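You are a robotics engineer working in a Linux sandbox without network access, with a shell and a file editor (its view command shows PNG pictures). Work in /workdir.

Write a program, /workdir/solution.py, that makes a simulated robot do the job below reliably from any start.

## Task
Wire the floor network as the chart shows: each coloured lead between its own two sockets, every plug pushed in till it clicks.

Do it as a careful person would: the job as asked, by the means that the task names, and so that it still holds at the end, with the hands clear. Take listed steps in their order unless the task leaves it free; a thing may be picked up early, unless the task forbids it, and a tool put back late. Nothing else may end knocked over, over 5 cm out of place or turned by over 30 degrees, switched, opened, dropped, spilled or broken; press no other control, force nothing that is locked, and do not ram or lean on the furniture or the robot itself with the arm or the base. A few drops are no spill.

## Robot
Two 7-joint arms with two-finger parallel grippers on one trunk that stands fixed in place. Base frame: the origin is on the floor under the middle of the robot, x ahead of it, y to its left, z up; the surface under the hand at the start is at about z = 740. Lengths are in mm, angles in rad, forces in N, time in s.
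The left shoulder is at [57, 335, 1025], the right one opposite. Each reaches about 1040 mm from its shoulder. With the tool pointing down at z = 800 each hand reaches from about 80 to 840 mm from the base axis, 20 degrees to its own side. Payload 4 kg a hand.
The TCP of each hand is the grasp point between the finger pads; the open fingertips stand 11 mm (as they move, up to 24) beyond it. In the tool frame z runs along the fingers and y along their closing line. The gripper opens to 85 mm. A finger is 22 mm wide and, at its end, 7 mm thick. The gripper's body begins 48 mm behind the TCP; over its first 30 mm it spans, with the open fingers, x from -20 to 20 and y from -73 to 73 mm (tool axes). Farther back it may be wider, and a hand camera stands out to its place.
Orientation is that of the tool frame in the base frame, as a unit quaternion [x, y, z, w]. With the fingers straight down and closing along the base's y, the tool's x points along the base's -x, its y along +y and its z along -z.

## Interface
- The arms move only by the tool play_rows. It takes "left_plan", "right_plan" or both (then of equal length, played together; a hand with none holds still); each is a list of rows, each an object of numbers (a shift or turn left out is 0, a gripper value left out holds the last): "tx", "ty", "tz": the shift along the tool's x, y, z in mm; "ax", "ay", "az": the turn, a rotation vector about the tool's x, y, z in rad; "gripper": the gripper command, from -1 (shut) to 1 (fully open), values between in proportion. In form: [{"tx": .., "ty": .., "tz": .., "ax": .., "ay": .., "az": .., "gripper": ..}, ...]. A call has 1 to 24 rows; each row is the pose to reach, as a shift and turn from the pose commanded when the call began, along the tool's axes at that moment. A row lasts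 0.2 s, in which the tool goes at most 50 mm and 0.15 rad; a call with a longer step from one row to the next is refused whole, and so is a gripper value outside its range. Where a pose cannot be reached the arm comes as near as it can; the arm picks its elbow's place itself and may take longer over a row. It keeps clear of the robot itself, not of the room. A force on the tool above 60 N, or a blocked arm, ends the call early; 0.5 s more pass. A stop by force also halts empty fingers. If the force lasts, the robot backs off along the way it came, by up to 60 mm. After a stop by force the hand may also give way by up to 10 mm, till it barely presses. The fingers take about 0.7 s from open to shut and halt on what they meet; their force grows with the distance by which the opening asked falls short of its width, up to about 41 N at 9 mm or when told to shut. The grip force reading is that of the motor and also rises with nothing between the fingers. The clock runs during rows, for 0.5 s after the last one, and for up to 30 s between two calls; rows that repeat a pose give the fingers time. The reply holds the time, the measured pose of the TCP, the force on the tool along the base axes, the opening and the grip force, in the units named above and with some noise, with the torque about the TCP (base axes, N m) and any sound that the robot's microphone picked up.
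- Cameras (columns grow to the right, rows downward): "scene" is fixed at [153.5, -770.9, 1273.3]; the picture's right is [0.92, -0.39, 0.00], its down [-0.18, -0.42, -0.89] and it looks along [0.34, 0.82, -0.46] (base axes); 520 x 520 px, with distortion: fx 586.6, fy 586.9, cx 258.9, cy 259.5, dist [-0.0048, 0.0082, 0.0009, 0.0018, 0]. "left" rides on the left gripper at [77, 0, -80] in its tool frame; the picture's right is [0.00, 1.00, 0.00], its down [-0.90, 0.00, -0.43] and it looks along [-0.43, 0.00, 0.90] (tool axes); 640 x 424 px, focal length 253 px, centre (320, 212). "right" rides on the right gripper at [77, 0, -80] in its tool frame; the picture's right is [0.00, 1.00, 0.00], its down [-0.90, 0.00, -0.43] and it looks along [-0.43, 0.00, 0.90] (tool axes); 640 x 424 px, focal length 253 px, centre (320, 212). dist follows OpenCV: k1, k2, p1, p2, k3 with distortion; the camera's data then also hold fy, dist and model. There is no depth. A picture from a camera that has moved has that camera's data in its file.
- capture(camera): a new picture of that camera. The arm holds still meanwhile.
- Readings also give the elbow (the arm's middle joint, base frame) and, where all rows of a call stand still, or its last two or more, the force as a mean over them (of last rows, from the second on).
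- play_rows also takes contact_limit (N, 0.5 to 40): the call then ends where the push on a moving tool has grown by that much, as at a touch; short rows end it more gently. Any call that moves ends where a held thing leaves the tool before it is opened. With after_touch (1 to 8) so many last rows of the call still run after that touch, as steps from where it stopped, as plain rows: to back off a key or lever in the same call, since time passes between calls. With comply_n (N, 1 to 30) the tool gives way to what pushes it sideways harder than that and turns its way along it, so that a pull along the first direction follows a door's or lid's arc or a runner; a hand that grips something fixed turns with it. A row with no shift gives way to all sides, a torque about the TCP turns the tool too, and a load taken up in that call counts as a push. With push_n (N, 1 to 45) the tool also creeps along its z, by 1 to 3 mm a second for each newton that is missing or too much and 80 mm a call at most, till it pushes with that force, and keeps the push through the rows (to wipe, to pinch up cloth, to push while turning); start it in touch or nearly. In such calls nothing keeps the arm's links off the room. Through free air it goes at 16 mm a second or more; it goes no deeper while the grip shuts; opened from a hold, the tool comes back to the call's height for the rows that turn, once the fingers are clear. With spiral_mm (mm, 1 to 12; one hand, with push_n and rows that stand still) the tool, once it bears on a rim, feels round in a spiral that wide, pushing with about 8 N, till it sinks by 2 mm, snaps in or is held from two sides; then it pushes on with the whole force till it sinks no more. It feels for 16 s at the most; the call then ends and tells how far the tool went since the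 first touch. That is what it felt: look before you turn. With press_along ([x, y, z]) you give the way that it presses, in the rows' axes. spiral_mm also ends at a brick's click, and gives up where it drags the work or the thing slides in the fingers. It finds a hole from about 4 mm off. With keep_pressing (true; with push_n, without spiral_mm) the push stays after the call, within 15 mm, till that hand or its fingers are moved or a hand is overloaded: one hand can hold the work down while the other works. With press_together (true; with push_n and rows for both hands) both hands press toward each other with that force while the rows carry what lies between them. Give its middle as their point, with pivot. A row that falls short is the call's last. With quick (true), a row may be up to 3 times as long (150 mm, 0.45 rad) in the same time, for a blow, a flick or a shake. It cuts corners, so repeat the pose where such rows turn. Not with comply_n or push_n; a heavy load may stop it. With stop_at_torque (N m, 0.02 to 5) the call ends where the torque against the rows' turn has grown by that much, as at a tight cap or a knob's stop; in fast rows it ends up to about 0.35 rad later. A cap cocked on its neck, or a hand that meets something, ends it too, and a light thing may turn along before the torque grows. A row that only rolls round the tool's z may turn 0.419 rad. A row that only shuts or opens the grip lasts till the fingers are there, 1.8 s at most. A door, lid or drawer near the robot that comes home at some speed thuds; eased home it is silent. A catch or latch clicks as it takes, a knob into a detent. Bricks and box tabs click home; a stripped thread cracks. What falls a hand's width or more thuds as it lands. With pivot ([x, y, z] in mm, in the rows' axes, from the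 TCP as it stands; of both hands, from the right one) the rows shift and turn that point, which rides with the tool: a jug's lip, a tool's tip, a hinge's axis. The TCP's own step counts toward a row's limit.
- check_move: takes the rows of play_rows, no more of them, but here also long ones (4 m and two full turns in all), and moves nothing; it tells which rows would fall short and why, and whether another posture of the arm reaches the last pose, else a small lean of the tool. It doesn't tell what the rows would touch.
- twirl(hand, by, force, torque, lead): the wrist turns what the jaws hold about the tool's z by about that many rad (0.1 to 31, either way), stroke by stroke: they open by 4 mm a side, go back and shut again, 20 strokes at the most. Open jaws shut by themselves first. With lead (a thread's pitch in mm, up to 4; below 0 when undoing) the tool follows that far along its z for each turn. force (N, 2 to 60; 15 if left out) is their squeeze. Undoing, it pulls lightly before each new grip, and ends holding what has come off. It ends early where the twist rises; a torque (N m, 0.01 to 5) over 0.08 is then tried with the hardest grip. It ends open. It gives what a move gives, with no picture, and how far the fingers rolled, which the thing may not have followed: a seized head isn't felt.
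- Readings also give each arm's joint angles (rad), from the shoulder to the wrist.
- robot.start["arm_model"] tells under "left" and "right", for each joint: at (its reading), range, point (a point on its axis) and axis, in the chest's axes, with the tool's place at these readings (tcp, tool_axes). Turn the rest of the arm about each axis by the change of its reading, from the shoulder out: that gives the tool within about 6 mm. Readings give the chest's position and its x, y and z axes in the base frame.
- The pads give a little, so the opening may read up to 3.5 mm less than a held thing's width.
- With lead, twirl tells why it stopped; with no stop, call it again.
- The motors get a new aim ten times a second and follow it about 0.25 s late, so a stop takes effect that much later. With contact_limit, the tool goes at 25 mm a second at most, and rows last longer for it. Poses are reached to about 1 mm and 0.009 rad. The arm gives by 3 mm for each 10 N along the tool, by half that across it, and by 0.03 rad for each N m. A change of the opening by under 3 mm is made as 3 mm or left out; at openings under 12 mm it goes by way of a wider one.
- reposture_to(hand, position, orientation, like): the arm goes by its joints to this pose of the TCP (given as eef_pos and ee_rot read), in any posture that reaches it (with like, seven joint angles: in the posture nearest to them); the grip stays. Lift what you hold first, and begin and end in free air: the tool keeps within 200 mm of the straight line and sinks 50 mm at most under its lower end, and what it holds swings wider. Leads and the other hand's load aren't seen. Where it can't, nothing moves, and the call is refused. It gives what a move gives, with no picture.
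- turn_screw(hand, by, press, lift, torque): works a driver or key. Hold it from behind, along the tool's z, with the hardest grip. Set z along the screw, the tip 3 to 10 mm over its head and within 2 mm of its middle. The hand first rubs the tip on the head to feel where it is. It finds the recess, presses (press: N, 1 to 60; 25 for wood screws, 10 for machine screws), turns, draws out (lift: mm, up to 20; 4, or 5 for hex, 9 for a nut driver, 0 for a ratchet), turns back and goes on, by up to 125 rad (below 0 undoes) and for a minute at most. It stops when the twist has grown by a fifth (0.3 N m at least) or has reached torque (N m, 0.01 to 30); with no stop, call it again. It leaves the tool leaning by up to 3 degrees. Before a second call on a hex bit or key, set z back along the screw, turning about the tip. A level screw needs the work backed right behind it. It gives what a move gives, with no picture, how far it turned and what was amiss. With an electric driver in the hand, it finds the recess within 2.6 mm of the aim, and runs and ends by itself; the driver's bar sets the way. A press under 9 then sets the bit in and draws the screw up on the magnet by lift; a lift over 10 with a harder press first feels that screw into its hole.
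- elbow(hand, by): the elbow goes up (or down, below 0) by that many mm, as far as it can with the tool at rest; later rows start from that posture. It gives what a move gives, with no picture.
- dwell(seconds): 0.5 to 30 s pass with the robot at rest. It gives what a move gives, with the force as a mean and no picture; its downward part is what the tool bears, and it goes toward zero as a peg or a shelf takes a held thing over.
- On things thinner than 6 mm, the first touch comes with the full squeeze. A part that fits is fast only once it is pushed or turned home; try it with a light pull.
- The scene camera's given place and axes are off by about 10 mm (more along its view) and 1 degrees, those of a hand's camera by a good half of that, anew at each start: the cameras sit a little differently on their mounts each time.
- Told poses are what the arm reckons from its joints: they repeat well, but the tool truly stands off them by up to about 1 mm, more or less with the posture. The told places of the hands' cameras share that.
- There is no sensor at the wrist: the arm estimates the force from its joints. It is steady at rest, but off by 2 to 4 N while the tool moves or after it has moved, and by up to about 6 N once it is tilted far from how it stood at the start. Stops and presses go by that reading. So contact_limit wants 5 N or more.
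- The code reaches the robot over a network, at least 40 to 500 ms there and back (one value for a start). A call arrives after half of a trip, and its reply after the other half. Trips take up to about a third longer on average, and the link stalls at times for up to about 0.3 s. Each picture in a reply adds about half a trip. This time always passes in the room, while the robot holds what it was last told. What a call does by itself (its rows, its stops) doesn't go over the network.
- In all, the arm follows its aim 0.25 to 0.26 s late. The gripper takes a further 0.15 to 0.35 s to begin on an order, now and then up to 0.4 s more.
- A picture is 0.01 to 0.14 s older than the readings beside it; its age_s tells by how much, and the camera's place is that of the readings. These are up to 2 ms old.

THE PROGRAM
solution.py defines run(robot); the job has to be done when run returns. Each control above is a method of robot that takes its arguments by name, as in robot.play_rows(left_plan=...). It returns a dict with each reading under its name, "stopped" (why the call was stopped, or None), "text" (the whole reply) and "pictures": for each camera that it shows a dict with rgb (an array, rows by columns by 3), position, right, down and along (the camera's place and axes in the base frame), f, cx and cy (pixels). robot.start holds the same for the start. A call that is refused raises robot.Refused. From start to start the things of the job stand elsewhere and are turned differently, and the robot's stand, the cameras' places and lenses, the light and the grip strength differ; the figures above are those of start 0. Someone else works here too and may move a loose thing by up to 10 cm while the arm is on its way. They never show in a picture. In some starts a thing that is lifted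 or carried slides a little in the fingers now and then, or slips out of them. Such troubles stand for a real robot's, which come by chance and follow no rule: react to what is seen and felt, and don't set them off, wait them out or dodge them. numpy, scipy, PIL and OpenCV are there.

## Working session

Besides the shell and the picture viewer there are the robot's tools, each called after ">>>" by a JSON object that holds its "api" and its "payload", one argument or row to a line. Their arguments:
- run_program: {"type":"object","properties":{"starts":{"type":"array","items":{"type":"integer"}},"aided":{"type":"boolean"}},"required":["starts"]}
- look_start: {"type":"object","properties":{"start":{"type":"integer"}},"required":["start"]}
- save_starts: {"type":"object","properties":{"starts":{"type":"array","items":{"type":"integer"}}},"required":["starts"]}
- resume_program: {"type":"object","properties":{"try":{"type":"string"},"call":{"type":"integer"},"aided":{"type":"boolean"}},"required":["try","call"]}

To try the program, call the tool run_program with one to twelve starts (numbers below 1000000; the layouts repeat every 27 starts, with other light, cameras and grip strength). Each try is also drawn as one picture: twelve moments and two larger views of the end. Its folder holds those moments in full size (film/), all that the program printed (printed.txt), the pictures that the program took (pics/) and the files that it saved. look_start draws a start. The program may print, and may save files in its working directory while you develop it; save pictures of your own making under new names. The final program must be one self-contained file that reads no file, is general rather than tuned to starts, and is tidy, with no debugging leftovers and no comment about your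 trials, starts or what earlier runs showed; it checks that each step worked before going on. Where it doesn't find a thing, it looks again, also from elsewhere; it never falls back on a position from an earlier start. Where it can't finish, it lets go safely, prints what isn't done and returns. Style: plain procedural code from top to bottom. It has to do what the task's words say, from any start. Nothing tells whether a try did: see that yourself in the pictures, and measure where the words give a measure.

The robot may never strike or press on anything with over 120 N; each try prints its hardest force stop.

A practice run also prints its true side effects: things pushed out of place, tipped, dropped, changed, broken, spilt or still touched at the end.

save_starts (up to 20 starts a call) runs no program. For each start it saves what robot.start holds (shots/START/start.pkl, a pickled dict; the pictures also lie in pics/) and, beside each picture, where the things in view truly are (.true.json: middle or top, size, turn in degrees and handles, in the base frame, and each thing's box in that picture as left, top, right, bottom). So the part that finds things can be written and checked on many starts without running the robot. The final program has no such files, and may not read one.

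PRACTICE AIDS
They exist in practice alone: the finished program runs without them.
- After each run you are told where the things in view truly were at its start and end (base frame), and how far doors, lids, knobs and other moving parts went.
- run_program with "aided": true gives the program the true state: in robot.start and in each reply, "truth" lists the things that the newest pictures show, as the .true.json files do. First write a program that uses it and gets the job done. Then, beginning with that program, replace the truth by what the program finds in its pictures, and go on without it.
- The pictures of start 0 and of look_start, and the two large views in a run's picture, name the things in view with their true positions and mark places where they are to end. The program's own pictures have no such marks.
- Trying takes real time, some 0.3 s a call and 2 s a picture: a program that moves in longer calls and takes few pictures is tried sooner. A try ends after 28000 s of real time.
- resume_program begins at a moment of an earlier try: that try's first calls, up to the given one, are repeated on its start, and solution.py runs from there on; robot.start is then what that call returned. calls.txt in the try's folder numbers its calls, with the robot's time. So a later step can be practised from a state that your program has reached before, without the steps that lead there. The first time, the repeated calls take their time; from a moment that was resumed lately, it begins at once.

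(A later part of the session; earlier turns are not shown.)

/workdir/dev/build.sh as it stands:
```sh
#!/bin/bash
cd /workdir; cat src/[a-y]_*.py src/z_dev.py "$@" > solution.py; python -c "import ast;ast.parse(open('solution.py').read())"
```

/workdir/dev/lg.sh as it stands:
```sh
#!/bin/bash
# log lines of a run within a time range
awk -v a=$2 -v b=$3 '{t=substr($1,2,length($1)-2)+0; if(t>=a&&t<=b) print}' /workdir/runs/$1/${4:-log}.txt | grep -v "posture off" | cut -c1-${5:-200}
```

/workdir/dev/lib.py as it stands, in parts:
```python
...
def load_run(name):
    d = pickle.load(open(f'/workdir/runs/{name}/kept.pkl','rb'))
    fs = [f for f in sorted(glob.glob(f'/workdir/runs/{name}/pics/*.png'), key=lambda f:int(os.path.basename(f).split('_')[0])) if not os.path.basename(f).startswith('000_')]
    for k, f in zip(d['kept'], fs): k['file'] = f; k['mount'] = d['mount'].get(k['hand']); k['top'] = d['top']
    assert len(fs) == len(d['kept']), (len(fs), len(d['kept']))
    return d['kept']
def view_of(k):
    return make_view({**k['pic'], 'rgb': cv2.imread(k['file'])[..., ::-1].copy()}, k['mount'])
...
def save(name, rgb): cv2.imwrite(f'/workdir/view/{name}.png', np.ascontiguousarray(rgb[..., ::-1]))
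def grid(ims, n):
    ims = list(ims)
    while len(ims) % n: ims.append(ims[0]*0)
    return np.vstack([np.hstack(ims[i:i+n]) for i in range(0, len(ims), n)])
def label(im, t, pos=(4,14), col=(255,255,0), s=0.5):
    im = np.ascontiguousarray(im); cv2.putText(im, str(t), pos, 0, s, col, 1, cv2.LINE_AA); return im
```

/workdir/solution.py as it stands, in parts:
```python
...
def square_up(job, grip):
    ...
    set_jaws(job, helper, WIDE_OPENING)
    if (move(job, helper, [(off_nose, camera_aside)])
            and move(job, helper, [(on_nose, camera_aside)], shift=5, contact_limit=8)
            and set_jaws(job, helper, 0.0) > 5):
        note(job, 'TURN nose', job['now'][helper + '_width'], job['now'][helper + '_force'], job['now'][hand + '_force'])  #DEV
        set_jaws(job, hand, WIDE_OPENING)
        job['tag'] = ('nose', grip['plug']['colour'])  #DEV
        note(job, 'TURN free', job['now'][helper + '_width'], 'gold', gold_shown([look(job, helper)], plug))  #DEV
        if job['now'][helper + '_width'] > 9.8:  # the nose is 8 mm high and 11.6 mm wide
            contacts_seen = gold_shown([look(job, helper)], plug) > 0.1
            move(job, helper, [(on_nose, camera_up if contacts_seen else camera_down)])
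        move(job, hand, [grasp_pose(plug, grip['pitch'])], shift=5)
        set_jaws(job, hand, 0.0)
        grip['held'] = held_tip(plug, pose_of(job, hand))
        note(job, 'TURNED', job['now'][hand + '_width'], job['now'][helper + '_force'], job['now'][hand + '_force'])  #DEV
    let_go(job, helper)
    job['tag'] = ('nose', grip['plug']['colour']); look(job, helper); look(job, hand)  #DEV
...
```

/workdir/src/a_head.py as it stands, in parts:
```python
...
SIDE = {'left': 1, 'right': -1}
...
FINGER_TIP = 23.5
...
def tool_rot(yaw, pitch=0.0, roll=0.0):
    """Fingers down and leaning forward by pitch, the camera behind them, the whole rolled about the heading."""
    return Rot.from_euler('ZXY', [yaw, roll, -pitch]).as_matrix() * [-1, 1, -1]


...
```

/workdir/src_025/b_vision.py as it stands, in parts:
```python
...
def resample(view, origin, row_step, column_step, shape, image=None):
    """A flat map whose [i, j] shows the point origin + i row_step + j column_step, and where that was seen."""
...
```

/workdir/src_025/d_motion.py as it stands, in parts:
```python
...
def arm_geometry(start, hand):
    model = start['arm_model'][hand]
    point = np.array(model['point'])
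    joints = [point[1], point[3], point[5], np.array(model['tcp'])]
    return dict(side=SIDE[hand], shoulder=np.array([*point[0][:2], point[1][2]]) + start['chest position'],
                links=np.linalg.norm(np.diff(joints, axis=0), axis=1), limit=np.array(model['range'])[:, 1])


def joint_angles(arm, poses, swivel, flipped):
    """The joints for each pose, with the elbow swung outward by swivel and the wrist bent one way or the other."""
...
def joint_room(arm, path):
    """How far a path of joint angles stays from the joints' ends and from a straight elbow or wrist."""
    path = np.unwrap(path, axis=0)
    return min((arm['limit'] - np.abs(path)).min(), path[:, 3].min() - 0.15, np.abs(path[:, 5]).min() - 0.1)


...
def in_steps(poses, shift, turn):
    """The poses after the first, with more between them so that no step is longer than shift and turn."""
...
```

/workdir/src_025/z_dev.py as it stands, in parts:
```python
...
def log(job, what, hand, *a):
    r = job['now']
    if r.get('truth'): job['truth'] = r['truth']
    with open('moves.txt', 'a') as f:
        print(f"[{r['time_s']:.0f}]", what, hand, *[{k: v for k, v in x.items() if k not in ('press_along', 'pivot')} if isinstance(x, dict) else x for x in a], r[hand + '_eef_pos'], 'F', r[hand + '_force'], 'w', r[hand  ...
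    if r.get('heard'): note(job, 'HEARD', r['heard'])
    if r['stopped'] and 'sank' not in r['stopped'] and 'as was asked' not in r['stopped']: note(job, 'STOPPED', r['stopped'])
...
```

```bash
cd /workdir && cat > dev/x_stress.py <<'E'

_square_up = square_up
LIMIT = 9.8
def is_on_side(job, grip): return True
def square_up(job, grip):
    global LIMIT
    if len(job['seated']) % 2:
        LIMIT = 0; _square_up(job, grip)
    LIMIT = 9.8
    _square_up(job, grip)
E
dev/build.sh dev/x_stress.py && sed -i "s/_width'\] > 9.8:/_width'] > LIMIT:/" solution.py && grep -n "LIMIT" solution.py | head -3
```

```text
1270:        if job['now'][helper + '_width'] > LIMIT:  # the nose is 8 mm high and 11.6 mm wide
1502:LIMIT = 9.8
1505:    global LIMIT
```

>>> {"api": "run_program", "payload": {
  "starts": [148,160,141,143,145,154]
}}

```text
start 148: the program ran to its end; ended at 1945 s after 968 calls; force stops 0; side effects: none; picture: runs/029_start148/film.png
truly, at the start (base frame, mm): red lead middle [458.0, 86.0, 743.0]; red plug middle [503.0, 350.0, 747.0], turned -7.0 degrees; red plug middle [382.0, -169.0, 747.0], turned 157.0 degrees; green lead middle [496.0, -30.0, 744.0]; green plug middle [563.0, 227.0, 747.0], turned -22.0 degrees; green plug middle [407.0, -276.0, 747.0], turned 143.0 degrees; yellow lead middle [429.0, -141.0, 743.0]; yellow plug middle [549.0, 96.0, 747.0], turned -20.0 degrees; yellow plug middle [306.0, -379.0, 747.0], turned 153.0 degrees; blue lead middle [638.0, 135.0, 744.0]; blue plug middle [750.0, 377.0, 747.0], turned -22.0 degrees; blue plug middle [487.0, -81.0, 752.0], turned 132.0 degrees; white lead middle [554.0, -83.0, 743.0]; white plug middle [616.0, 177.0, 747.0], turned -14.0 degrees; white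 plug middle [490.0, -343.0, 747.0], turned 166.0 degrees; wiring chart middle [899.0, 94.0, 862.0], turned -106.0 degrees
truly, at the end (base frame, mm): red lead middle [483.0, 261.0, 709.0]; red plug middle [705.0, 196.0, 781.0], turned -104.0 degrees; red plug middle [385.0, 294.0, 509.0], turned 61.0 degrees; green lead middle [557.0, 65.0, 758.0]; green plug middle [697.0, 165.0, 782.0], turned -103.0 degrees; green plug middle [654.0, -10.0, 782.0], turned -103.0 degrees; yellow lead middle [470.0, -189.0, 760.0]; yellow plug middle [616.0, -165.0, 782.0], turned -105.0 degrees; yellow plug middle [589.0, -271.0, 781.0], turned -104.0 degrees; blue lead middle [535.0, 8.0, 766.0]; blue plug middle [682.0, 103.0, 782.0], turned -104.0 degrees; blue plug middle [630.0, -104.0, 782.0], turned -103.0 degrees; white lead middle [554.0, 8.0, 765.0]; white plug middle [674.0, 72.0, 782.0], turned -103.0 degrees; white plug middle [646.0, -41.0, 782.0], turned -104.0 degrees; wiring chart middle [899.0, 94.0, 862.0], turned -106.0 degrees
Not plugged in: HUB 3

start 160: the program ran to its end; ended at 1288 s after 702 calls; force stops 0; side effects: none; picture: runs/029_start160/film.png
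truly, at the start (base frame, mm): red lead middle [332.0, 147.0, 743.0]; red plug middle [317.0, 414.0, 747.0], turned 3.0 degrees; red plug middle [348.0, -120.0, 747.0], turned -176.0 degrees; green lead middle [398.0, -99.0, 743.0]; green plug middle [370.0, 165.0, 747.0], turned -4.0 degrees; green plug middle [458.0, -359.0, 747.0], turned -166.0 degrees; yellow lead middle [489.0, -64.0, 748.0]; yellow plug middle [395.0, 183.0, 747.0], turned -49.0 degrees; yellow plug middle [623.0, -295.0, 747.0], turned -91.0 degrees; blue lead middle [516.0, -10.0, 743.0]; blue plug middle [501.0, 257.0, 747.0], turned 2.0 degrees; blue plug middle [525.0, -277.0, 747.0], turned -177.0 degrees; white lead middle [498.0, -57.0, 744.0]; white plug middle [461.0, 199.0, 747.0], turned -11.0 degrees; white plug middle [567.0, -311.0, 747.0], turned -173.0 degrees; wiring chart middle [728.0, 298.0, 862.0], turned -77.0 degrees
truly, at the end (base frame, mm): red lead middle [295.0, 222.0, 713.0]; red plug middle [510.0, 311.0, 781.0], turned 102.0 degrees; red plug middle [201.0, 174.0, 514.0], turned -44.0 degrees; green lead middle [405.0, 161.0, 759.0]; green plug middle [516.0, 280.0, 782.0], turned -78.0 degrees; green plug middle [556.0, 103.0, 782.0], turned -77.0 degrees; yellow lead middle [466.0, -135.0, 760.0]; yellow plug middle [590.0, -53.0, 782.0], turned -78.0 degrees; yellow plug middle [613.0, -159.0, 782.0], turned -78.0 degrees; blue lead middle [427.0, 85.0, 761.0]; blue plug middle [530.0, 217.0, 782.0], turned -77.0 degrees; blue plug middle [576.0, 10.0, 782.0], turned -77.0 degrees; white lead middle [461.0, 55.0, 758.0]; white plug middle [537.0, 186.0, 782.0], turned -77.0 degrees; white plug middle [562.0, 72.0, 782.0], turned 103.0 degrees; wiring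 chart middle [728.0, 298.0, 862.0], turned -77.0 degrees
Not plugged in: HUB 3

start 141: the program ran to its end; ended at 1261 s after 673 calls; force stops 0; side effects: none; picture: runs/029_start141/film.png
truly, at the start (base frame, mm): red lead middle [408.0, 133.0, 743.0]; red plug middle [465.0, 394.0, 747.0], turned -12.0 degrees; red plug middle [361.0, -130.0, 747.0], turned 170.0 degrees; green lead middle [437.0, 41.0, 744.0]; green plug middle [415.0, 306.0, 747.0], turned 6.0 degrees; green plug middle [422.0, -224.0, 747.0], turned 169.0 degrees; yellow lead middle [419.0, 66.0, 744.0]; yellow plug middle [473.0, 328.0, 747.0], turned -9.0 degrees; yellow plug middle [375.0, -197.0, 747.0], turned 176.0 degrees; blue lead middle [579.0, 149.0, 743.0]; blue plug middle [585.0, 417.0, 747.0], turned -1.0 degrees; blue plug middle [574.0, -118.0, 747.0], turned 179.0 degrees; white lead middle [540.0, 6.0, 743.0]; white plug middle [535.0, 273.0, 747.0], turned 1.0 degrees; white plug middle [545.0, -262.0, 747.0], turned -179.0 degrees; wiring chart middle [836.0, 251.0, 862.0], turned -88.0 degrees
truly, at the end (base frame, mm): red lead middle [392.0, 264.0, 713.0]; red plug middle [622.0, 305.0, 782.0], turned -92.0 degrees; red plug middle [287.0, 238.0, 517.0], turned 78.0 degrees; green lead middle [498.0, 136.0, 758.0]; green plug middle [620.0, 273.0, 782.0], turned -90.0 degrees; green plug middle [614.0, 92.0, 782.0], turned -91.0 degrees; yellow lead middle [469.0, -122.0, 763.0]; yellow plug middle [608.0, -67.0, 782.0], turned 88.0 degrees; yellow plug middle [605.0, -176.0, 782.0], turned 88.0 degrees; blue lead middle [492.0, 83.0, 761.0]; blue plug middle [618.0, 209.0, 782.0], turned -91.0 degrees; blue plug middle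 [610.0, -4.0, 782.0], turned -90.0 degrees; white lead middle [499.0, 78.0, 763.0]; white plug middle [617.0, 178.0, 782.0], turned -93.0 degrees; white plug middle [613.0, 60.0, 782.0], turned -91.0 degrees; wiring chart middle [836.0, 251.0, 862.0], turned -88.0 degrees
Not plugged in: HUB 3

start 143: the program ran to its end; ended at 1312 s after 697 calls; force stops 0; side effects: none; picture: runs/029_start143/film.png
truly, at the start (base frame, mm): red lead middle [351.0, 183.0, 743.0]; red plug middle [341.0, 450.0, 747.0], turned 2.0 degrees; red plug middle [362.0, -85.0, 747.0], turned -178.0 degrees; green lead middle [395.0, 66.0, 743.0]; green plug middle [384.0, 333.0, 747.0], turned 3.0 degrees; green plug middle [407.0, -201.0, 747.0], turned -178.0 degrees; yellow lead middle [466.0, -26.0, 743.0]; yellow plug middle [428.0, 235.0, 747.0], turned -3.0 degrees; yellow plug middle [539.0, -283.0, 747.0], turned -164.0 degrees; blue lead middle [513.0, 209.0, 743.0]; blue plug middle [451.0, 469.0, 747.0], turned 13.0 degrees; blue plug middle [575.0, -51.0, 747.0], turned -167.0 degrees; white lead middle [491.0, 97.0, 743.0]; white plug middle [493.0, 364.0, 747.0], turned -5.0 degrees; white plug middle [515.0, -169.0, 747.0], turned -170.0 degrees; wiring chart middle [765.0, 325.0, 862.0], turned -85.0 degrees
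truly, at the end (base frame, mm): red lead middle [317.0, 310.0, 715.0]; red plug middle [534.0, 390.0, 782.0], turned 99.0 degrees; green lead middle [420.0, 253.0, 760.0]; green plug middle [539.0, 359.0, 782.0], turned -81.0 degrees; green plug middle [568.0, 180.0, 782.0], turned -81.0 degrees; yellow lead middle [466.0, -48.0, 759.0]; yellow plug middle [593.0, 22.0, 782.0], turned -81.0 degrees; yellow plug middle [610.0, -85.0, 782.0], turned -81.0 degrees; blue lead middle [439.0, 190.0, 765.0]; blue plug middle [549.0, 296.0, 782.0], turned 99.0 degrees; blue plug middle [582.0, 85.0, 782.0], turned -81.0 degrees; white lead middle [430.0, 183.0, 760.0]; white plug middle [554.0, 264.0, 782.0], turned -80.0 degrees; white plug middle [573.0, 148.0, 782.0], turned -80.0 degrees; wiring chart middle [765.0, 325.0, 862.0], turned -85.0 degrees
Not plugged in: HUB 3

start 145: the program ran to its end; ended at 1262 s after 672 calls; force stops 0; side effects: none; picture: runs/029_start145/film.png
truly, at the start (base frame, mm): red lead middle [313.0, 272.0, 743.0]; red plug middle [271.0, 536.0, 747.0], turned 9.0 degrees; red plug middle [355.0, 8.0, 747.0], turned -171.0 degrees; green lead middle [465.0, 162.0, 744.0]; green plug middle [352.0, 405.0, 747.0], turned 24.0 degrees; green plug middle [587.0, -75.0, 747.0], turned -151.0 degrees; yellow lead middle [458.0, -66.0, 743.0]; yellow plug middle [423.0, 199.0, 747.0], turned 9.0 degrees; yellow plug middle [511.0, -328.0, 747.0], turned -162.0 degrees; blue lead middle [491.0, 214.0, 744.0]; blue plug middle [481.0, 480.0, 747.0], turned 1.0 degrees; blue plug middle [491.0, -54.0, 747.0], turned 177.0 degrees; white lead middle [541.0, 28.0, 743.0]; white plug middle [524.0, 295.0, 747.0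], turned 5.0 degrees; white plug middle [536.0, -239.0, 747.0], turned -180.0 degrees; wiring chart middle [764.0, 363.0, 862.0], turned -78.0 degrees
truly, at the end (base frame, mm): red lead middle [325.0, 299.0, 715.0]; red plug middle [540.0, 392.0, 782.0], turned -81.0 degrees; red plug middle [226.0, 247.0, 521.0], turned 86.0 degrees; green lead middle [425.0, 256.0, 761.0]; green plug middle [544.0, 360.0, 782.0], turned -82.0 degrees; green plug middle [572.0, 181.0, 782.0], turned -81.0 degrees; yellow lead middle [468.0, -45.0, 759.0]; yellow plug middle [596.0, 23.0, 782.0], turned -82.0 degrees; yellow plug middle [612.0, -85.0, 782.0], turned -81.0 degrees; blue lead middle [439.0, 177.0, 764.0]; blue plug middle [554.0, 296.0, 782.0], turned -82.0 degrees; blue plug middle [586.0, 86.0, 782.0], turned -81.0 degrees; white lead middle [442.0, 168.0, 761.0]; white plug middle [559.0, 265.0, 782.0], turned -82.0 degrees; white plug middle [576.0, 149.0, 782.0], turned -81.0 degrees; wiring chart middle [764.0, 363.0, 862.0], turned -78.0 degrees
Not plugged in: HUB 3

start 154: the program ran to its end; ended at 1635 s after 842 calls; force stops 0; side effects: none; picture: runs/029_start154/film.png
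truly, at the start (base frame, mm): red lead middle [439.0, 309.0, 743.0]; red plug middle [415.0, 576.0, 747.0], turned 5.0 degrees; red plug middle [463.0, 43.0, 747.0], turned -175.0 degrees; green lead middle [509.0, 180.0, 743.0]; green plug middle [445.0, 440.0, 747.0], turned 14.0 degrees; green plug middle [572.0, -80.0, 747.0], turned -166.0 degrees; yellow lead middle [722.0, 3.0, 743.0]; yellow plug middle [669.0, 263.0, 747.0], turned 15.0 degrees; yellow plug middle [722.0, -261.0, 747.0], turned 173.0 degrees; blue lead middle [557.0, 212.0, 743.0]; blue plug middle [494.0, 472.0, 747.0], turned 14.0 degrees; blue plug middle [619.0, -48.0, 747.0], turned -166.0 degrees; white lead middle [662.0, 171.0, 743.0]; white plug middle [642.0, 436.0, 747.0], turned 4.0 degrees; white plug middle [692.0, -93.0, 747.0], turned -176.0 degrees
truly, at the end (base frame, mm): red lead middle [433.0, 411.0, 715.0]; red plug middle [650.0, 492.0, 782.0], turned 100.0 degrees; red plug middle [337.0, 364.0, 515.0], turned -45.0 degrees; green lead middle [516.0, 271.0, 755.0]; green plug middle [654.0, 460.0, 782.0], turned -80.0 degrees; green plug middle [555.0, 44.0, 747.0], turned -112.0 degrees; yellow lead middle [613.0, -2.0, 761.0]; yellow plug middle [713.0, 124.0, 782.0], turned -80.0 degrees; yellow plug middle [732.0, 17.0, 782.0], turned -80.0 degrees; blue lead middle [557.0, 258.0, 769.0]; blue plug middle [666.0, 397.0, 782.0], turned -78.0 degrees; blue plug middle [702.0, 187.0, 782.0], turned -80.0 degrees; white lead middle [550.0, 279.0, 761.0]; white plug middle [672.0, 365.0, 782.0], turned -79.0 degrees; white plug middle [692.0, 250.0, 782.0], turned -79.0 degrees; wiring chart middle [889.0, 460.0, 862.0], turned -75.0 degrees
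Not plugged in: HUB 3, HUB 1
```

```bash
cd /workdir && for d in runs/029*; do echo "# $d"; grep -E "=== |TURN|grasped|LAY|HEARD|NOT HOME|enter [48]|STOPPED|refused|OUTCOME|BAD" $d/log.txt | sed -E 's/ tip err.*//; s/=== (\w+ -?1).*/\n\1/; s/LAY OUT.*/LAY/; s/(enter [48]).*/\1/; s/^\[[0-9]+\] //; s/TURN nose ([0-9.]+).*/n\1/; s/TURN free ([0-9.]+) gold /f\1 g/; s/TURNED ([0-9.]+).*/T\1/; s/grasped w /w/; s/HEARD //; s/STOPPED (.{60}).*/STOP \1/' | tr '\n' '|' | sed 's/||/\n/g'; echo; done | cut -c1-330
```

```text
# runs/029_start141
|white 1|w14.3|n8.2|f8.2 g0.1|T14.3|snap
blue 1|w14.3|n8.2|f8.2 g0.1|T13.6|n11.6|f11.6 g0.02|T14.3|snap
green 1|w14.3|n8.2|f8.2 g0.1|T14.3|snap
red 1|w14.3|n8.2|f8.2 g0.12|T13.6|n11.9|f11.6 g0.04|thud|T15.0|snap
green -1|w14.3|n8.2|f8.2 g-0.01|T14.3|snap
white -1|w14.3|n8.2|f8.2 g-0.02|T13.6|n11.6|f11.6 g0.33|T15.0|snap
blue -1|w14.3|n8.5|f8.2 g-0.04|T14.3|snap
yellow -1|w14.3
yellow -1|w15.0
yellow 1|w15.0|n8.2|f8.2 g0.0|T13.6|n11.6|f11.6 g0.06|T14.3|snap
yellow -1|w15.0|n8.2|f8.2 g-0.01|T14.3|snap|
# runs/029_start143
|white 1|w14.4|n8.0|f8.0 g0.2|T14.4|snap
blue 1|w14.4|n8.0|f8.0 g0.21|T13.6|n11.6|f11.6 g0.18|T14.4|snap
green 1|w14.4|n8.0|f8.0 g0.19|T14.4|snap
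red 1|w14.4|thud|n8.0|f8.0 g0.23|T13.6|n11.6|f11.6 g0.25|T14.4|snap
green -1|w14.4|n8.0|f8.0 g-0.01|T14.4|snap
white -1|w14.8|n8.0|f8.0 g0.0|T13.6|n11.6|f11.6 g0.33|T14.4|snap
blue -1
blue -1|w14.4|n8.0|f8.0 g-0.08|T14.4|snap
yellow -1|w14.4
yellow 1|w14.4|n8.0|f8.0 g-0.05|T13.6|n11.6|f11.6 g0.36|T14.4|snap
yellow -1|w14.4|n8.0|f8.0 g-0.01|T14.4|enter 4|snap|
# runs/029_start145
|white 1
white 1|w14.4|n8.0|f8.0 g0.21|T14.4|snap
blue 1|w14.4|n8.0|f8.0 g0.15|T13.6|n12.0|f11.6 g0.01|T14.8|snap
green 1|w14.4|n8.0|f8.0 g0.2|T14.4|snap
red 1|w14.4|thud|n8.0|f8.0 g0.22|T13.6|n11.6|f11.6 g0.01|T14.4|snap
green -1|w14.4|n8.0|f8.0 g-0.05|T14.4|snap
white -1|w14.4|n8.0|f8.0 g0.0|T13.6|n11.6|f11.6 g0.25|T14.4|snap
blue -1|w14.4|n8.0|f8.0 g-0.15|T14.4|enter 4|snap
yellow -1|w14.4
yellow 1|w14.4|n8.0|f8.0 g-0.12|T13.6|n11.6|f11.6 g0.24|T14.4|snap
yellow -1|w14.4|n8.0|f8.0 g-0.16|T14.4|snap|
# runs/029_start148
|white 1|w14.3|n8.1|f8.1 g0.1|T14.3|enter 4|snap
blue 1|w14.3|n8.1|f8.1 g0.11|T13.5|n11.7|f11.7 g0.01|T14.3|snap
green 1|w14.3|n8.1|f8.1 g0.12|T14.3|snap
red 1|w14.3|n8.1|f8.1 g0.07|T13.5|n11.7|f11.7 g0.29|T14.3|snap
green -1
green -1
green -1|w14.3|n8.8|f8.3 g-0.05|T14.3|STOP stopped in row 2 (right hand): the held thing left the tool;|STOP stopped in row 6 (right hand): the held thing left the tool;|NOT HOME|NOT HOME at all False
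green -1|w14.3|n13.5|f13.5 g0.03|T13.5|enter 4|enter 8|NOT HOME|n14.3|f14.3 g0.1|T14.8|enter 4|snap
white -1|w14.3|n8.1|f8.1 g-0.07|T13.5|n11.7|f11.7 g-0.21|T14.3|NOT HOME|n8.3|f8.1 g-0.08|T13.5|n11.7|f11.7 g-0.14|T14.3|NOT HOME|NOT HOME at all True|LAY
white -1|w14.8|n8.1|f8.1 g-0.02|T13.5|n11.7|f11.7 g0.17|T14.3|enter 4|snap
blue -1|w14.3|n8.1|f8.1 g-0.08|T14.3|enter 4|snap
yellow -1|w14.8
yellow 1|w14.3|n8.1|f8.1 g-0.02|T13.5|n11.7|f11.7 g0.36|T14.3|enter 4|snap
yellow -1|w14.3|n8.1|f8.1 g-0.02|T14.3|snap|
# runs/029_start154
|white 1
white 1|w14.5|n8.1|f8.1 g0.0|T14.5|snap
blue 1|w14.5|n8.1|f8.1 g0.0|T13.6|n11.5|f11.5 g0.17|T14.5|enter 4|NOT HOME|NOT HOME|NOT HOME at all True|LAY
blue 1|w14.5|n8.1|f8.1 g0.01|T13.6|n11.5|f11.5 g0.16|T14.5|enter 4|snap
green 1|w14.5|n8.1|f8.1 g-0.0|T14.5|snap
red 1|w14.5|thud|n8.1|f8.1 g-0.0|T13.6|n11.5|f11.5 g-0.34|T14.5|snap
green -1|w14.5|NOT HOME at all True|LAY
green -1|w14.5|NOT HOME at all True|LAY
white -1
white -1|w14.5|n8.1|f8.1 g0.02|T14.5|snap
blue -1|w14.5|n8.1|f8.1 g0.06|T13.6|n11.5|f11.5 g0.19|T14.5|snap
yellow -1|w14.5
yellow 1|w14.5|n8.1|f8.1 g-0.01|T14.5|snap
yellow -1|w14.5|n8.1|f8.1 g-0.01|T13.6|n11.5|f11.5 g0.21|T14.5|snap|
# runs/029_start160
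|white 1|w14.5|n8.1|f8.1 g0.12|T14.5|snap
blue 1
blue 1|w14.5|thud|STOP stopped in row 7 (left hand): the held thing left the tool; |NOT HOME at all False
blue 1|w14.5|n8.1|f8.1 g0.15|T13.6|n11.6|f11.6 g0.05|T14.5|snap
green 1
green 1|w14.5|n8.1|f8.1 g0.13|T14.5|snap
red 1|w14.5|n8.1|f8.1 g0.19|T13.6|n11.6|f11.6 g0.17|thud|T14.8|snap
green -1|w14.5|n8.1|f8.1 g-0.03|T14.8|snap
white -1|w14.5|n8.1|f8.1 g-0.1|T13.6|n11.6|f11.6 g0.11|T14.5|snap
blue -1|w14.5|n8.1|f8.1 g-0.05|T14.5|snap
yellow -1|w13.6
yellow 1|w13.6|n11.9|f11.9 g0.0|T14.8|n8.1|f8.1 g-0.08|T14.8|snap
yellow -1|w14.5|n8.1|f8.1 g-0.09|T14.5|snap|
```

```bash
cd /workdir && f(){ awk -v c="$2" '$0~"=== "{p=($0~c)} p' runs/$1/log.txt | grep -v -E "posture|scan |TURN free" | sed 's/ err None//; s/ tip err.*//' | cut -c1-130 | head -$3; }; f 029_start148 "white -1" 24; echo; f 029_start154 "blue 1" 26; echo; f 029_start154 "green -1" 8
```

```text
[922] === white -1 [252.0, 106.0, 7.0] crowd 0.0 0.0 ['right', 0.5, False, 0.37, 0.25]
[936] close white [252.0, 104.0, 6.0] -55 fit 0.9 [0.96, 0.96, 0.9, -0.04, 0.03]
[941] short by 0.61 flanked False gold 0.18
[943] grasped w 14.3 tip tilt None
[968] TURN nose 8.1 [-4.4, -0.2, 1.9] [-0.9, 1.6, -3.8]
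[977] TURNED 13.5 [-3.5, 0.3, -0.5] [-2.3, 0.7, -0.6]
[1014] TURN nose 11.7 [-1.4, 0.4, 0.9] [-2.4, -1.0, -0.2]
[1023] TURNED 14.3 [-2.3, 0.5, 1.1] [-2.2, 0.3, -0.1]
[1044] standoff w 14.3 tip tilt None
[1048] enter 0 [0.2, -7.6, 1.2] F [-12.0, -1.0, 4.0] w 14.3
[1050] press 26 [0. 0.] [-0.1, -13.8, 0.9] F [-25.0, -1.0, 7.0] w 14.3
[1053] press 42 [0. 0.] [0.1, -14.6, 0.3] F [-42.0, -8.0, 14.0] w 14.3
[1055] press 26 [0.   0.15] [0.4, -13.9, -1.6] F [-26.0, -0.0, 3.0] w 14.3
[1057] press 42 [0.   0.15] [0.3, -13.6, -2.4] F [-40.0, -2.0, 8.0] w 14.3
[1060] press 26 [ 0.   -0.15] [-0.0, -16.0, 2.5] F [-36.0, -3.0, 14.0] w 14.3
[1062] press 42 [ 0.   -0.15] [0.0, -16.1, 2.3] F [-43.0, -7.0, 20.0] w 14.3
[1064] press 26 [0.12 0.  ] [-0.3, -15.1, 0.7] F [-27.0, -1.0, 8.0] w 14.8
[1066] press 42 [0.12 0.  ] [-0.7, -15.1, 0.1] F [-42.0, -5.0, 13.0] w 14.8
[1069] press 26 [-0.12  0.  ] [1.3, -15.0, -0.7] F [-27.0, -4.0, 6.0] w 14.8
[1071] press 42 [-0.12  0.  ] [1.0, -15.0, -1.1] F [-42.0, -8.0, 13.0] w 14.8
[1073] eased [1.1, -15.2, -0.4] F [-4.0, -0.0, 2.0] w 14.8
[1073] NOT HOME
[1097] TURN nose 8.3 [-1.4, -1.5, 2.8] [-1.3, 0.7, -0.3]
[1106] TURNED 13.5 [-4.0, 2.9, -0.1] [0.0, -0.4, 0.0]

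[182] === blue 1 [-251.0, 170.0, 7.0] crowd 0.0 0.05 ['left', 0.5, True, 0.15, 0.25]
[193] close blue [-251.0, 170.0, 7.0] 94 fit 0.94 [0.95, 0.94, 0.6, -0.0, -0.01]
[197] short by 0.49 flanked False gold 0.25
[199] grasped w 14.5 tip tilt None
[227] TURN nose 8.1 [1.0, -2.1, -1.6] [1.6, 2.3, 2.7]
[236] TURNED 13.6 [-2.0, -1.1, -2.6] [3.7, 2.0, 0.4]
[268] TURN nose 11.5 [-1.1, 0.5, 0.6] [3.8, -0.9, 1.3]
[276] TURNED 14.5 [-1.4, -4.0, -3.6] [3.5, 2.8, 1.1]
[303] standoff w 14.5 tip tilt None
[307] enter 0 [-0.8, -0.2, -1.5] F [-12.0, -2.0, 3.0] w 14.5
[327] enter 4 [-0.9, -4.0, -0.7] F [-4.0, -2.0, -1.0] w 14.5
[330] press 26 [0. 0.] [-1.6, -14.9, 3.1] F [-27.0, -5.0, 11.0] w 14.5
[332] press 42 [0. 0.] [-1.5, -14.7, 2.3] F [-38.0, -11.0, 15.0] w 14.5
[334] press 26 [0.   0.15] [-1.5, -13.9, 0.5] F [-24.0, -4.0, 4.0] w 14.5
[337] press 42 [0.   0.15] [-1.8, -13.2, -0.8] F [-34.0, -13.0, 7.0] w 14.5
[339] press 26 [ 0.   -0.15] [-1.2, -16.0, 0.7] F [-40.0, -5.0, 16.0] w 14.5
[341] press 42 [ 0.   -0.15] [-1.2, -16.0, 0.7] F [-42.0, -6.0, 15.0] w 14.5
[343] press 26 [0.12 0.  ] [-2.0, -15.0, -2.8] F [-25.0, -4.0, 5.0] w 14.5
[345] press 42 [0.12 0.  ] [-2.4, -14.7, -3.5] F [-39.0, -9.0, 11.0] w 14.5
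[348] press 26 [-0.12  0.  ] [-0.5, -15.1, -1.2] F [-25.0, -6.0, 8.0] w 14.5
[350] press 42 [-0.12  0.  ] [-0.6, -14.8, -2.3] F [-36.0, -14.0, 15.0] w 14.5
[352] eased [-0.6, -15.0, -1.2] F [-2.0, -2.0, 1.0] w 14.5
[352] NOT HOME
[438] standoff w 14.5 tip tilt None
[442] enter 0 [0.2, -15.2, -0.7] F [-12.0, -3.0, 4.0] w 14.5
[444] press 26 [0. 0.] [0.3, -15.0, -1.1] F [-25.0, -5.0, 9.0] w 14.5

[876] === green -1 [212.0, 175.0, 7.0] crowd 0.0 3.56 ['left', 0.7, True, 0.25, 0.25]
[886] close green [213.0, 175.0, 7.0] -83 fit 0.91 [0.92, 0.91, 0.6, 0.01, -0.02]
[890] short by 0.36 flanked False gold 0.23
[892] grasped w 14.5 tip tilt None
[904] NOT HOME at all True
[904] LAY OUT [[263.39, 135.0, 50.0, -1.68], [263.39, 135.0, 50.0, -1.68], [263.39, 135.0, 6.5, -1.68]]
[933] === green -1 [240.0, 109.0, 7.0] crowd 12.59 41.79 ['left', 0.7, True, 0.24, 0.15]
[944] close green [241.0, 109.0, 7.0] -69 fit 0.86 [0.91, 0.86, 1.6, -0.1, 0.0]
```

```bash
cd /workdir && cat > dev/cropt.py <<'E'
exec(open('/workdir/dev/lib.py').read())
# usage: cropt.py name RUN:t0-t1 ... -> enlarged middles of the nose/standoff/held pictures in these spans
ims=[]
for arg in sys.argv[2:]:
    run_, span = arg.split(':'); t0,t1=map(float,span.split('-'))
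    for k in load_run(run_):
        if t0<=k['reading']['time_s']<=t1 and k['tag'][0] in ('nose','standoff','held'):
            ims.append(label(cv2.resize(cv2.imread(k['file'])[180:300,260:380, ::-1],None,fx=2.6,fy=2.6,interpolation=cv2.INTER_CUBIC), f"{run_[9:]} {k['reading']['time_s']:.0f} {k['hand']} {k['tag'][0]} w{k['reading'][k['hand']+'_width']}"))
save(sys.argv[1], grid(ims, 6))
E
python dev/cropt.py a 029_start154:260-440 029_start148:1010-1180; dev/lg.sh 029_start154 352 440 moves 170 | grep -v reposture | head -12; dev/lg.sh 029_start148 1160 1200 log 100 | head -5
```

```text
[352] play left 8 {'push_n': 3} [660.9, 401.7, 807.8] F [-2.1, -2.4, 1.0] w 14.5 q [-0.6, 1.0, -0.8, 1.5, -2.3, -0.7, -0.6] None None
[355] play left 11 {} [633.1, 397.5, 808.1] F [0.7, -0.3, 1.0] w 14.5 q [-0.6, 0.9, -0.8, 1.6, -2.3, -0.7, -0.7] None None
[356] play left 3 {} [628.3, 391.7, 843.2] F [0.8, -0.5, 0.2] w 14.5 q [-0.5, 0.8, -0.8, 1.6, -2.3, -0.8, -0.7] None None
[361] play left 21 {} [438.3, -42.8, 884.1] F [1.2, 1.0, 0.7] w 14.5 q [0.2, 0.8, -0.9, 2.3, -0.7, -0.9, -2.3] None None
[374] play right 3 {} [505.7, -230.8, 984.5] F [0.6, -1.1, -3.5] w 36.3 q [-0.3, 1.0, -0.6, 0.9, -0.2, 1.9, 0.7] None None
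[376] play right 5 {} [505.6, -100.5, 914.0] F [-0.1, -1.1, -4.3] w 36.3 q [-0.1, 1.1, -0.6, 1.0, -0.2, 1.7, 0.6] None None
[378] play right 10 {'contact_limit': 8} [478.9, -76.9, 888.0] F [0.8, -1.0, -3.4] w 36.3 q [-0.1, 1.1, -0.6, 1.1, -0.3, 1.5, 0.6] None None
[380] play right 3 {} [479.0, -76.9, 888.0] F [0.8, -1.1, -3.3] w 0.0 q [-0.1, 1.1, -0.6, 1.1, -0.3, 1.5, 0.6] None None
[382] play right 3 {} [479.0, -76.9, 888.0] F [0.7, -1.0, -3.2] w 22.8 q [-0.1, 1.1, -0.6, 1.1, -0.3, 1.5, 0.6] None None
[382] play right 2 {} [506.0, -100.8, 914.5] F [-0.5, -0.1, -2.9] w 22.8 q [-0.1, 1.1, -0.6, 1.0, -0.2, 1.7, 0.6] None None
[385] play right 5 {} [506.3, -230.0, 984.3] F [0.7, -1.4, -2.9] w 22.8 q [-0.3, 1.0, -0.6, 0.9, -0.2, 1.9, 0.7] None None
[397] play left 2 {} [436.6, -42.3, 882.6] F [2.5, 1.5, 0.6] w 14.5 q [0.2, 0.8, -0.9, 2.3, -0.7, -0.9, -2.3] None None
[1169] standoff w 14.3 tip err None tilt None
[1173] enter 0 [0.1, -12.0, 0.8] F [-8.0, 0.0, 3.0] w 14.3
[1175] press 26 [0. 0.] [-0.1, -16.6, 0.7] F [-26.0, -1.0, 6.0] w 14.3
[1178] press 42 [0. 0.] [0.2, -16.3, 0.1] F [-42.0, -6.0, 13.0] w 14.3
[1180] press 26 [0.   0.15] [0.1, -15.1, -2.3] F [-26.0, 1.0, 3.0] w 14.3
```

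View /workdir/view/a.png

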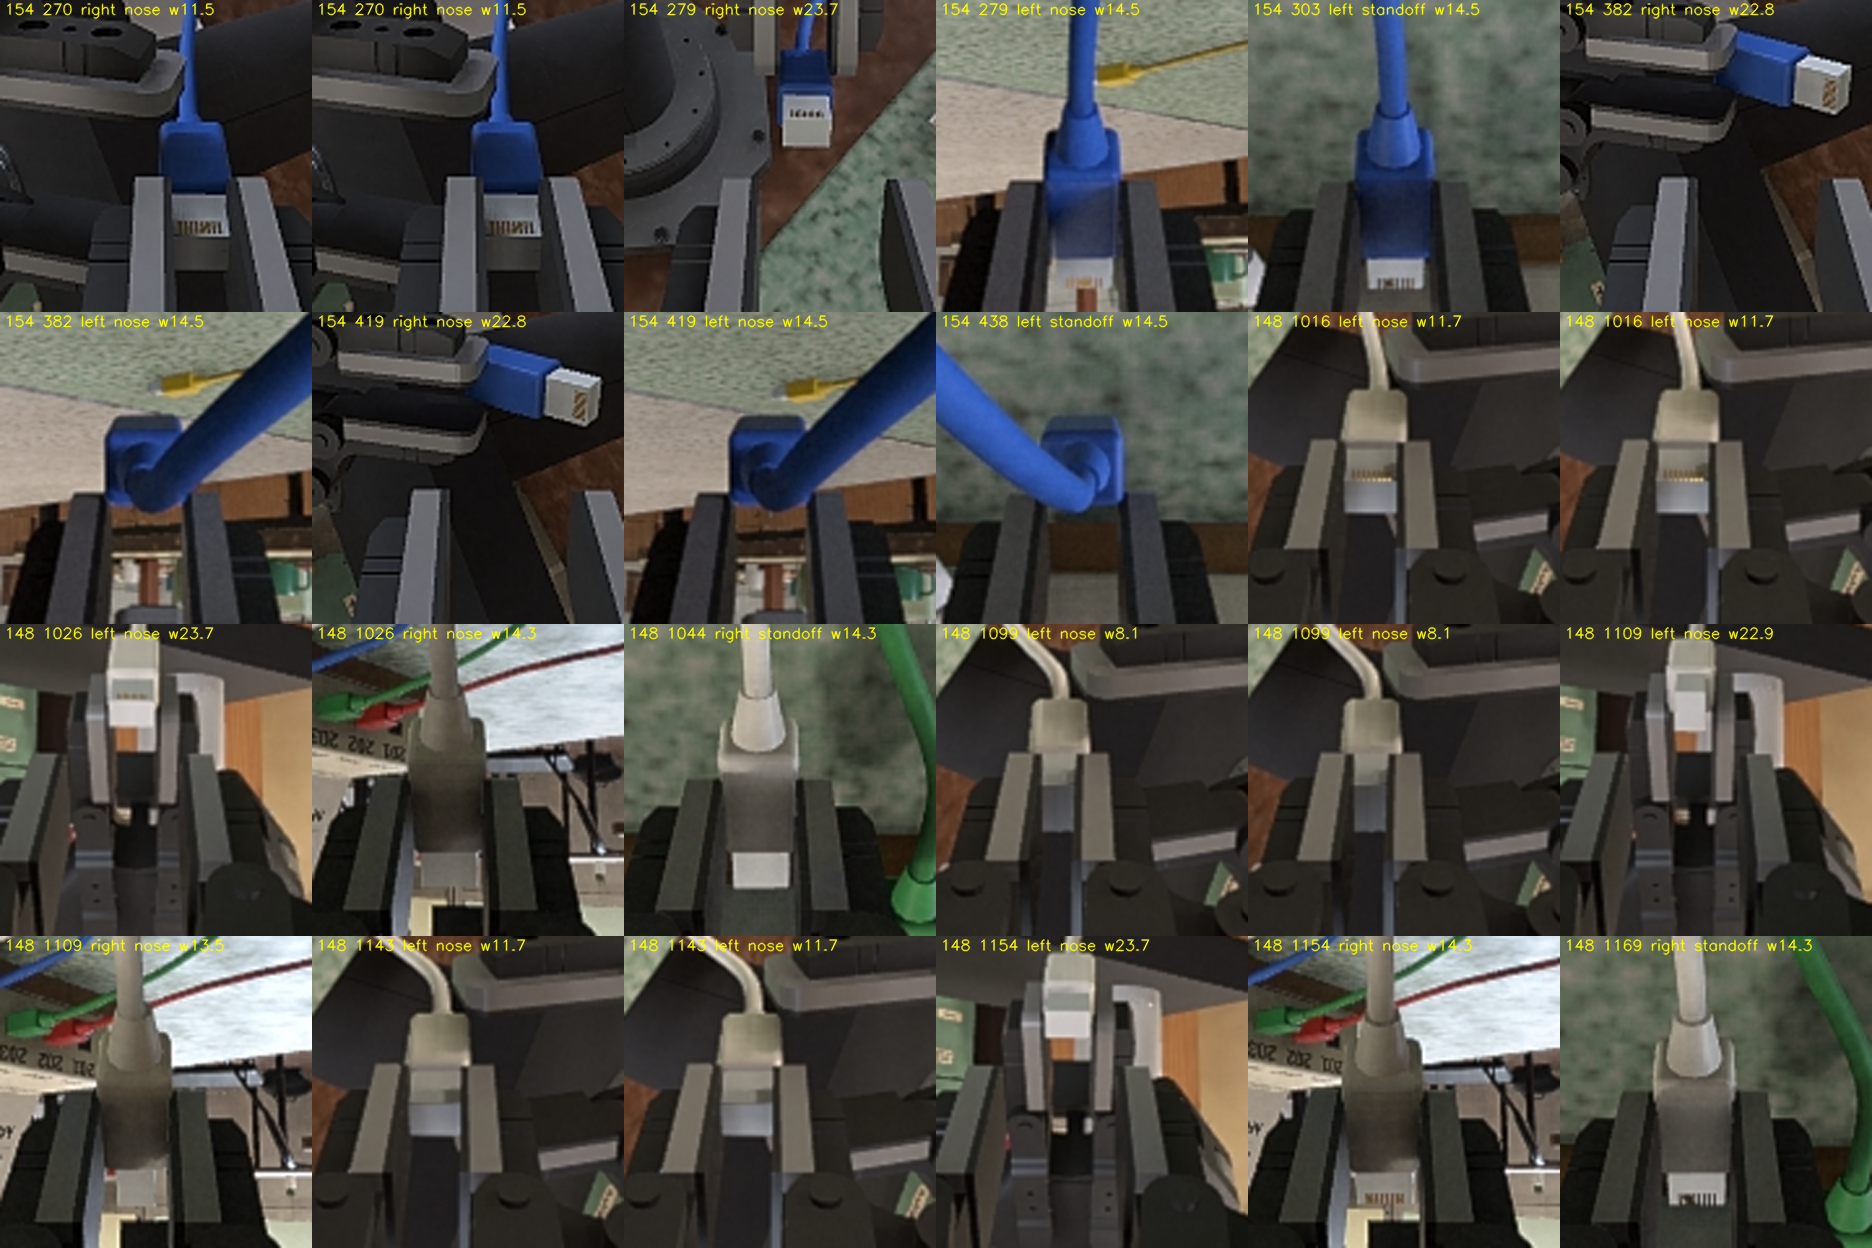

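```bash
cd /workdir && dev/lg.sh 029_start154 892 905 moves 170; cat > dev/t_hand4.py <<'E'
exec(open('/workdir/dev/lib.py').read())
import collections, warnings; warnings.simplefilter('ignore')
st = pickle.load(open('shots/4/start.pkl','rb'))
arms={h: arm_geometry(st,h) for h in SIDE}
def room(hand, poses, s, f): return joint_room(arms[hand], joint_angles(arms[hand], in_steps(poses,80.,0.3), s, f))
for z in (880,960):
  print('z',z,'holder right; columns y = -300..300')
  for x in (420,480,540,600,660):
    row=[]
    for y in range(-300,301,100):
        best=(-9,)
        for yaw,tilt in itertools.product((0.2,0.45,0.7,0.95,1.2),(0.2,0.4,0.6,0.8,1.0,1.2)):
            F=tool_rot(yaw+np.pi, np.pi/2-tilt); Ra=F@Rot.from_rotvec([0,0,np.pi/2]).as_matrix(); tip=np.array([x,y,z],float)
            hr=joint_room(arms['left'],joint_angles(arms['left'],[(tip-b*F[:,2],Ra) for b in (13,60)],0.5,False))
            if hr<best[0]: continue
            Rh=tool_rot(yaw,0.25+tilt); ph=tip-Rh@[-25,0,22]
            sock=(np.array([600.,y,840]),tool_rot(0,0.25))
            best=max(best,(min(hr,*[room('right',[sock,(ph,Rh)],0.5,f) for f in (0,1)]),yaw,tilt))
        row.append('%5.2f(%.2f %.1f)'%best)
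    print(x,*row)
E
python dev/t_hand4.py
cat > dev/t_gold.py <<'E'
exec(open('/workdir/dev/lib.py').read())
ims=[]
for run_ in sorted(os.path.basename(d) for d in glob.glob('runs/029*')):
    last=None
    for k in load_run(run_):
        h=k['hand']; r=k['reading']
        if k['tag'][0]=='nose' and 11<r[h+'_width']<12.5 and r['time_s']!=last:
            last=r['time_s']; p=np.array(r[h+'_eef_pos']); R=Rot.from_quat(r[h+'_ee_rot']).as_matrix()
            face=resample(view_of(k), p+R@[4,-4,FINGER_TIP-15], 0.25*R[:,2], 0.25*R[:,1], (48,32))[0]
            L=np.log(face.astype(float)+6)
            fine=L.mean(-1)-cv2.blur(L.mean(-1),(7,1))
            gold=(L[...,0]-L[...,2]).mean(1).astype(np.float32)
            top=cv2.morphologyEx(gold[None],cv2.MORPH_TOPHAT,np.ones((1,21)),borderType=cv2.BORDER_REPLICATE).max()
            im=cv2.resize(face,None,fx=4,fy=4); ims.append(label(label(im,'%.3f'%np.median(np.abs(fine),1).max()),'%.2f'%top,(4,30)))
save('a',grid(ims,13))
E
python dev/t_gold.py
```

```text
[892] play left 3 {} [565.9, 22.1, 766.9] F [-0.5, -1.9, 1.7] w 14.5 q [-0.1, 1.2, -1.1, 1.5, -2.0, -1.0, 0.0] None None
[896] play left 17 {} [648.0, 276.1, 843.9] F [-0.6, -2.2, 0.6] w 14.5 q [-0.3, 0.9, -0.9, 1.5, -2.1, -0.9, -1.0] None None
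[900] play left 17 {} [449.7, -14.0, 864.0] F [13.8, 28.9, -1.5] w 14.5 q [0.2, 0.8, -1.0, 2.3, -0.8, -1.0, -2.3] None None
[904] play left 18 {} [663.0, 225.8, 808.3] F [-0.1, -1.9, 0.9] w 14.5 q [-0.3, 1.0, -0.8, 1.5, -2.1, -0.8, -1.0] None None
z 880 holder right; columns y = -300..300
420 -0.15(0.45 0.4)  0.10(0.70 0.2)  0.22(0.95 0.2)  0.31(0.95 0.2)  0.42(0.95 0.2)  0.44(0.95 0.6)  0.46(0.45 1.0)
480 -0.15(0.45 0.4) -0.15(0.70 0.4)  0.14(0.70 0.4)  0.33(0.95 0.2)  0.31(0.95 0.6)  0.40(0.95 0.6)  0.36(0.70 1.0)
540 -0.15(0.45 0.4) -0.15(0.70 0.4) -0.15(0.70 0.6)  0.09(0.45 1.0)  0.26(0.95 0.6)  0.38(0.45 1.2)  0.28(0.70 1.0)
600 -0.15(0.45 0.4) -0.15(0.70 0.4) -0.15(0.70 0.6) -0.15(0.95 0.4)  0.18(0.45 1.2)  0.26(0.45 1.2)  0.18(0.45 1.2)
660 -0.15(0.45 0.4) -0.15(0.45 0.6) -0.15(0.70 0.6) -0.15(0.70 0.8) -0.15(0.95 0.6) -0.13(0.70 1.2)  0.00(0.70 1.2)
z 960 holder right; columns y = -300..300
420 -0.16(0.45 0.2) -0.09(0.70 0.2)  0.28(0.70 0.2)  0.29(0.95 0.2)  0.38(0.95 0.2)  0.41(0.95 0.6)  0.46(0.70 1.2)
480 -0.15(0.45 0.2) -0.15(0.45 0.6)  0.12(0.70 0.4)  0.19(0.95 0.4)  0.30(0.95 0.4)  0.38(0.45 1.2)  0.36(0.70 1.2)
540 -0.15(0.45 0.2) -0.15(0.45 0.8) -0.15(0.70 0.6)  0.07(0.45 1.2)  0.22(0.45 1.2)  0.24(0.95 0.8)  0.27(0.70 1.2)
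600 -0.16(0.45 0.2) -0.15(0.45 0.8) -0.15(0.70 0.6) -0.15(0.45 1.2) -0.07(0.95 0.6)  0.04(0.70 1.2)  0.11(0.70 1.2)
660 -0.19(0.20 1.0) -0.15(0.45 0.8) -0.15(0.70 0.6) -0.15(0.45 1.2) -0.16(0.45 1.2) -0.16(0.70 1.2) -0.19(0.70 1.2)
```

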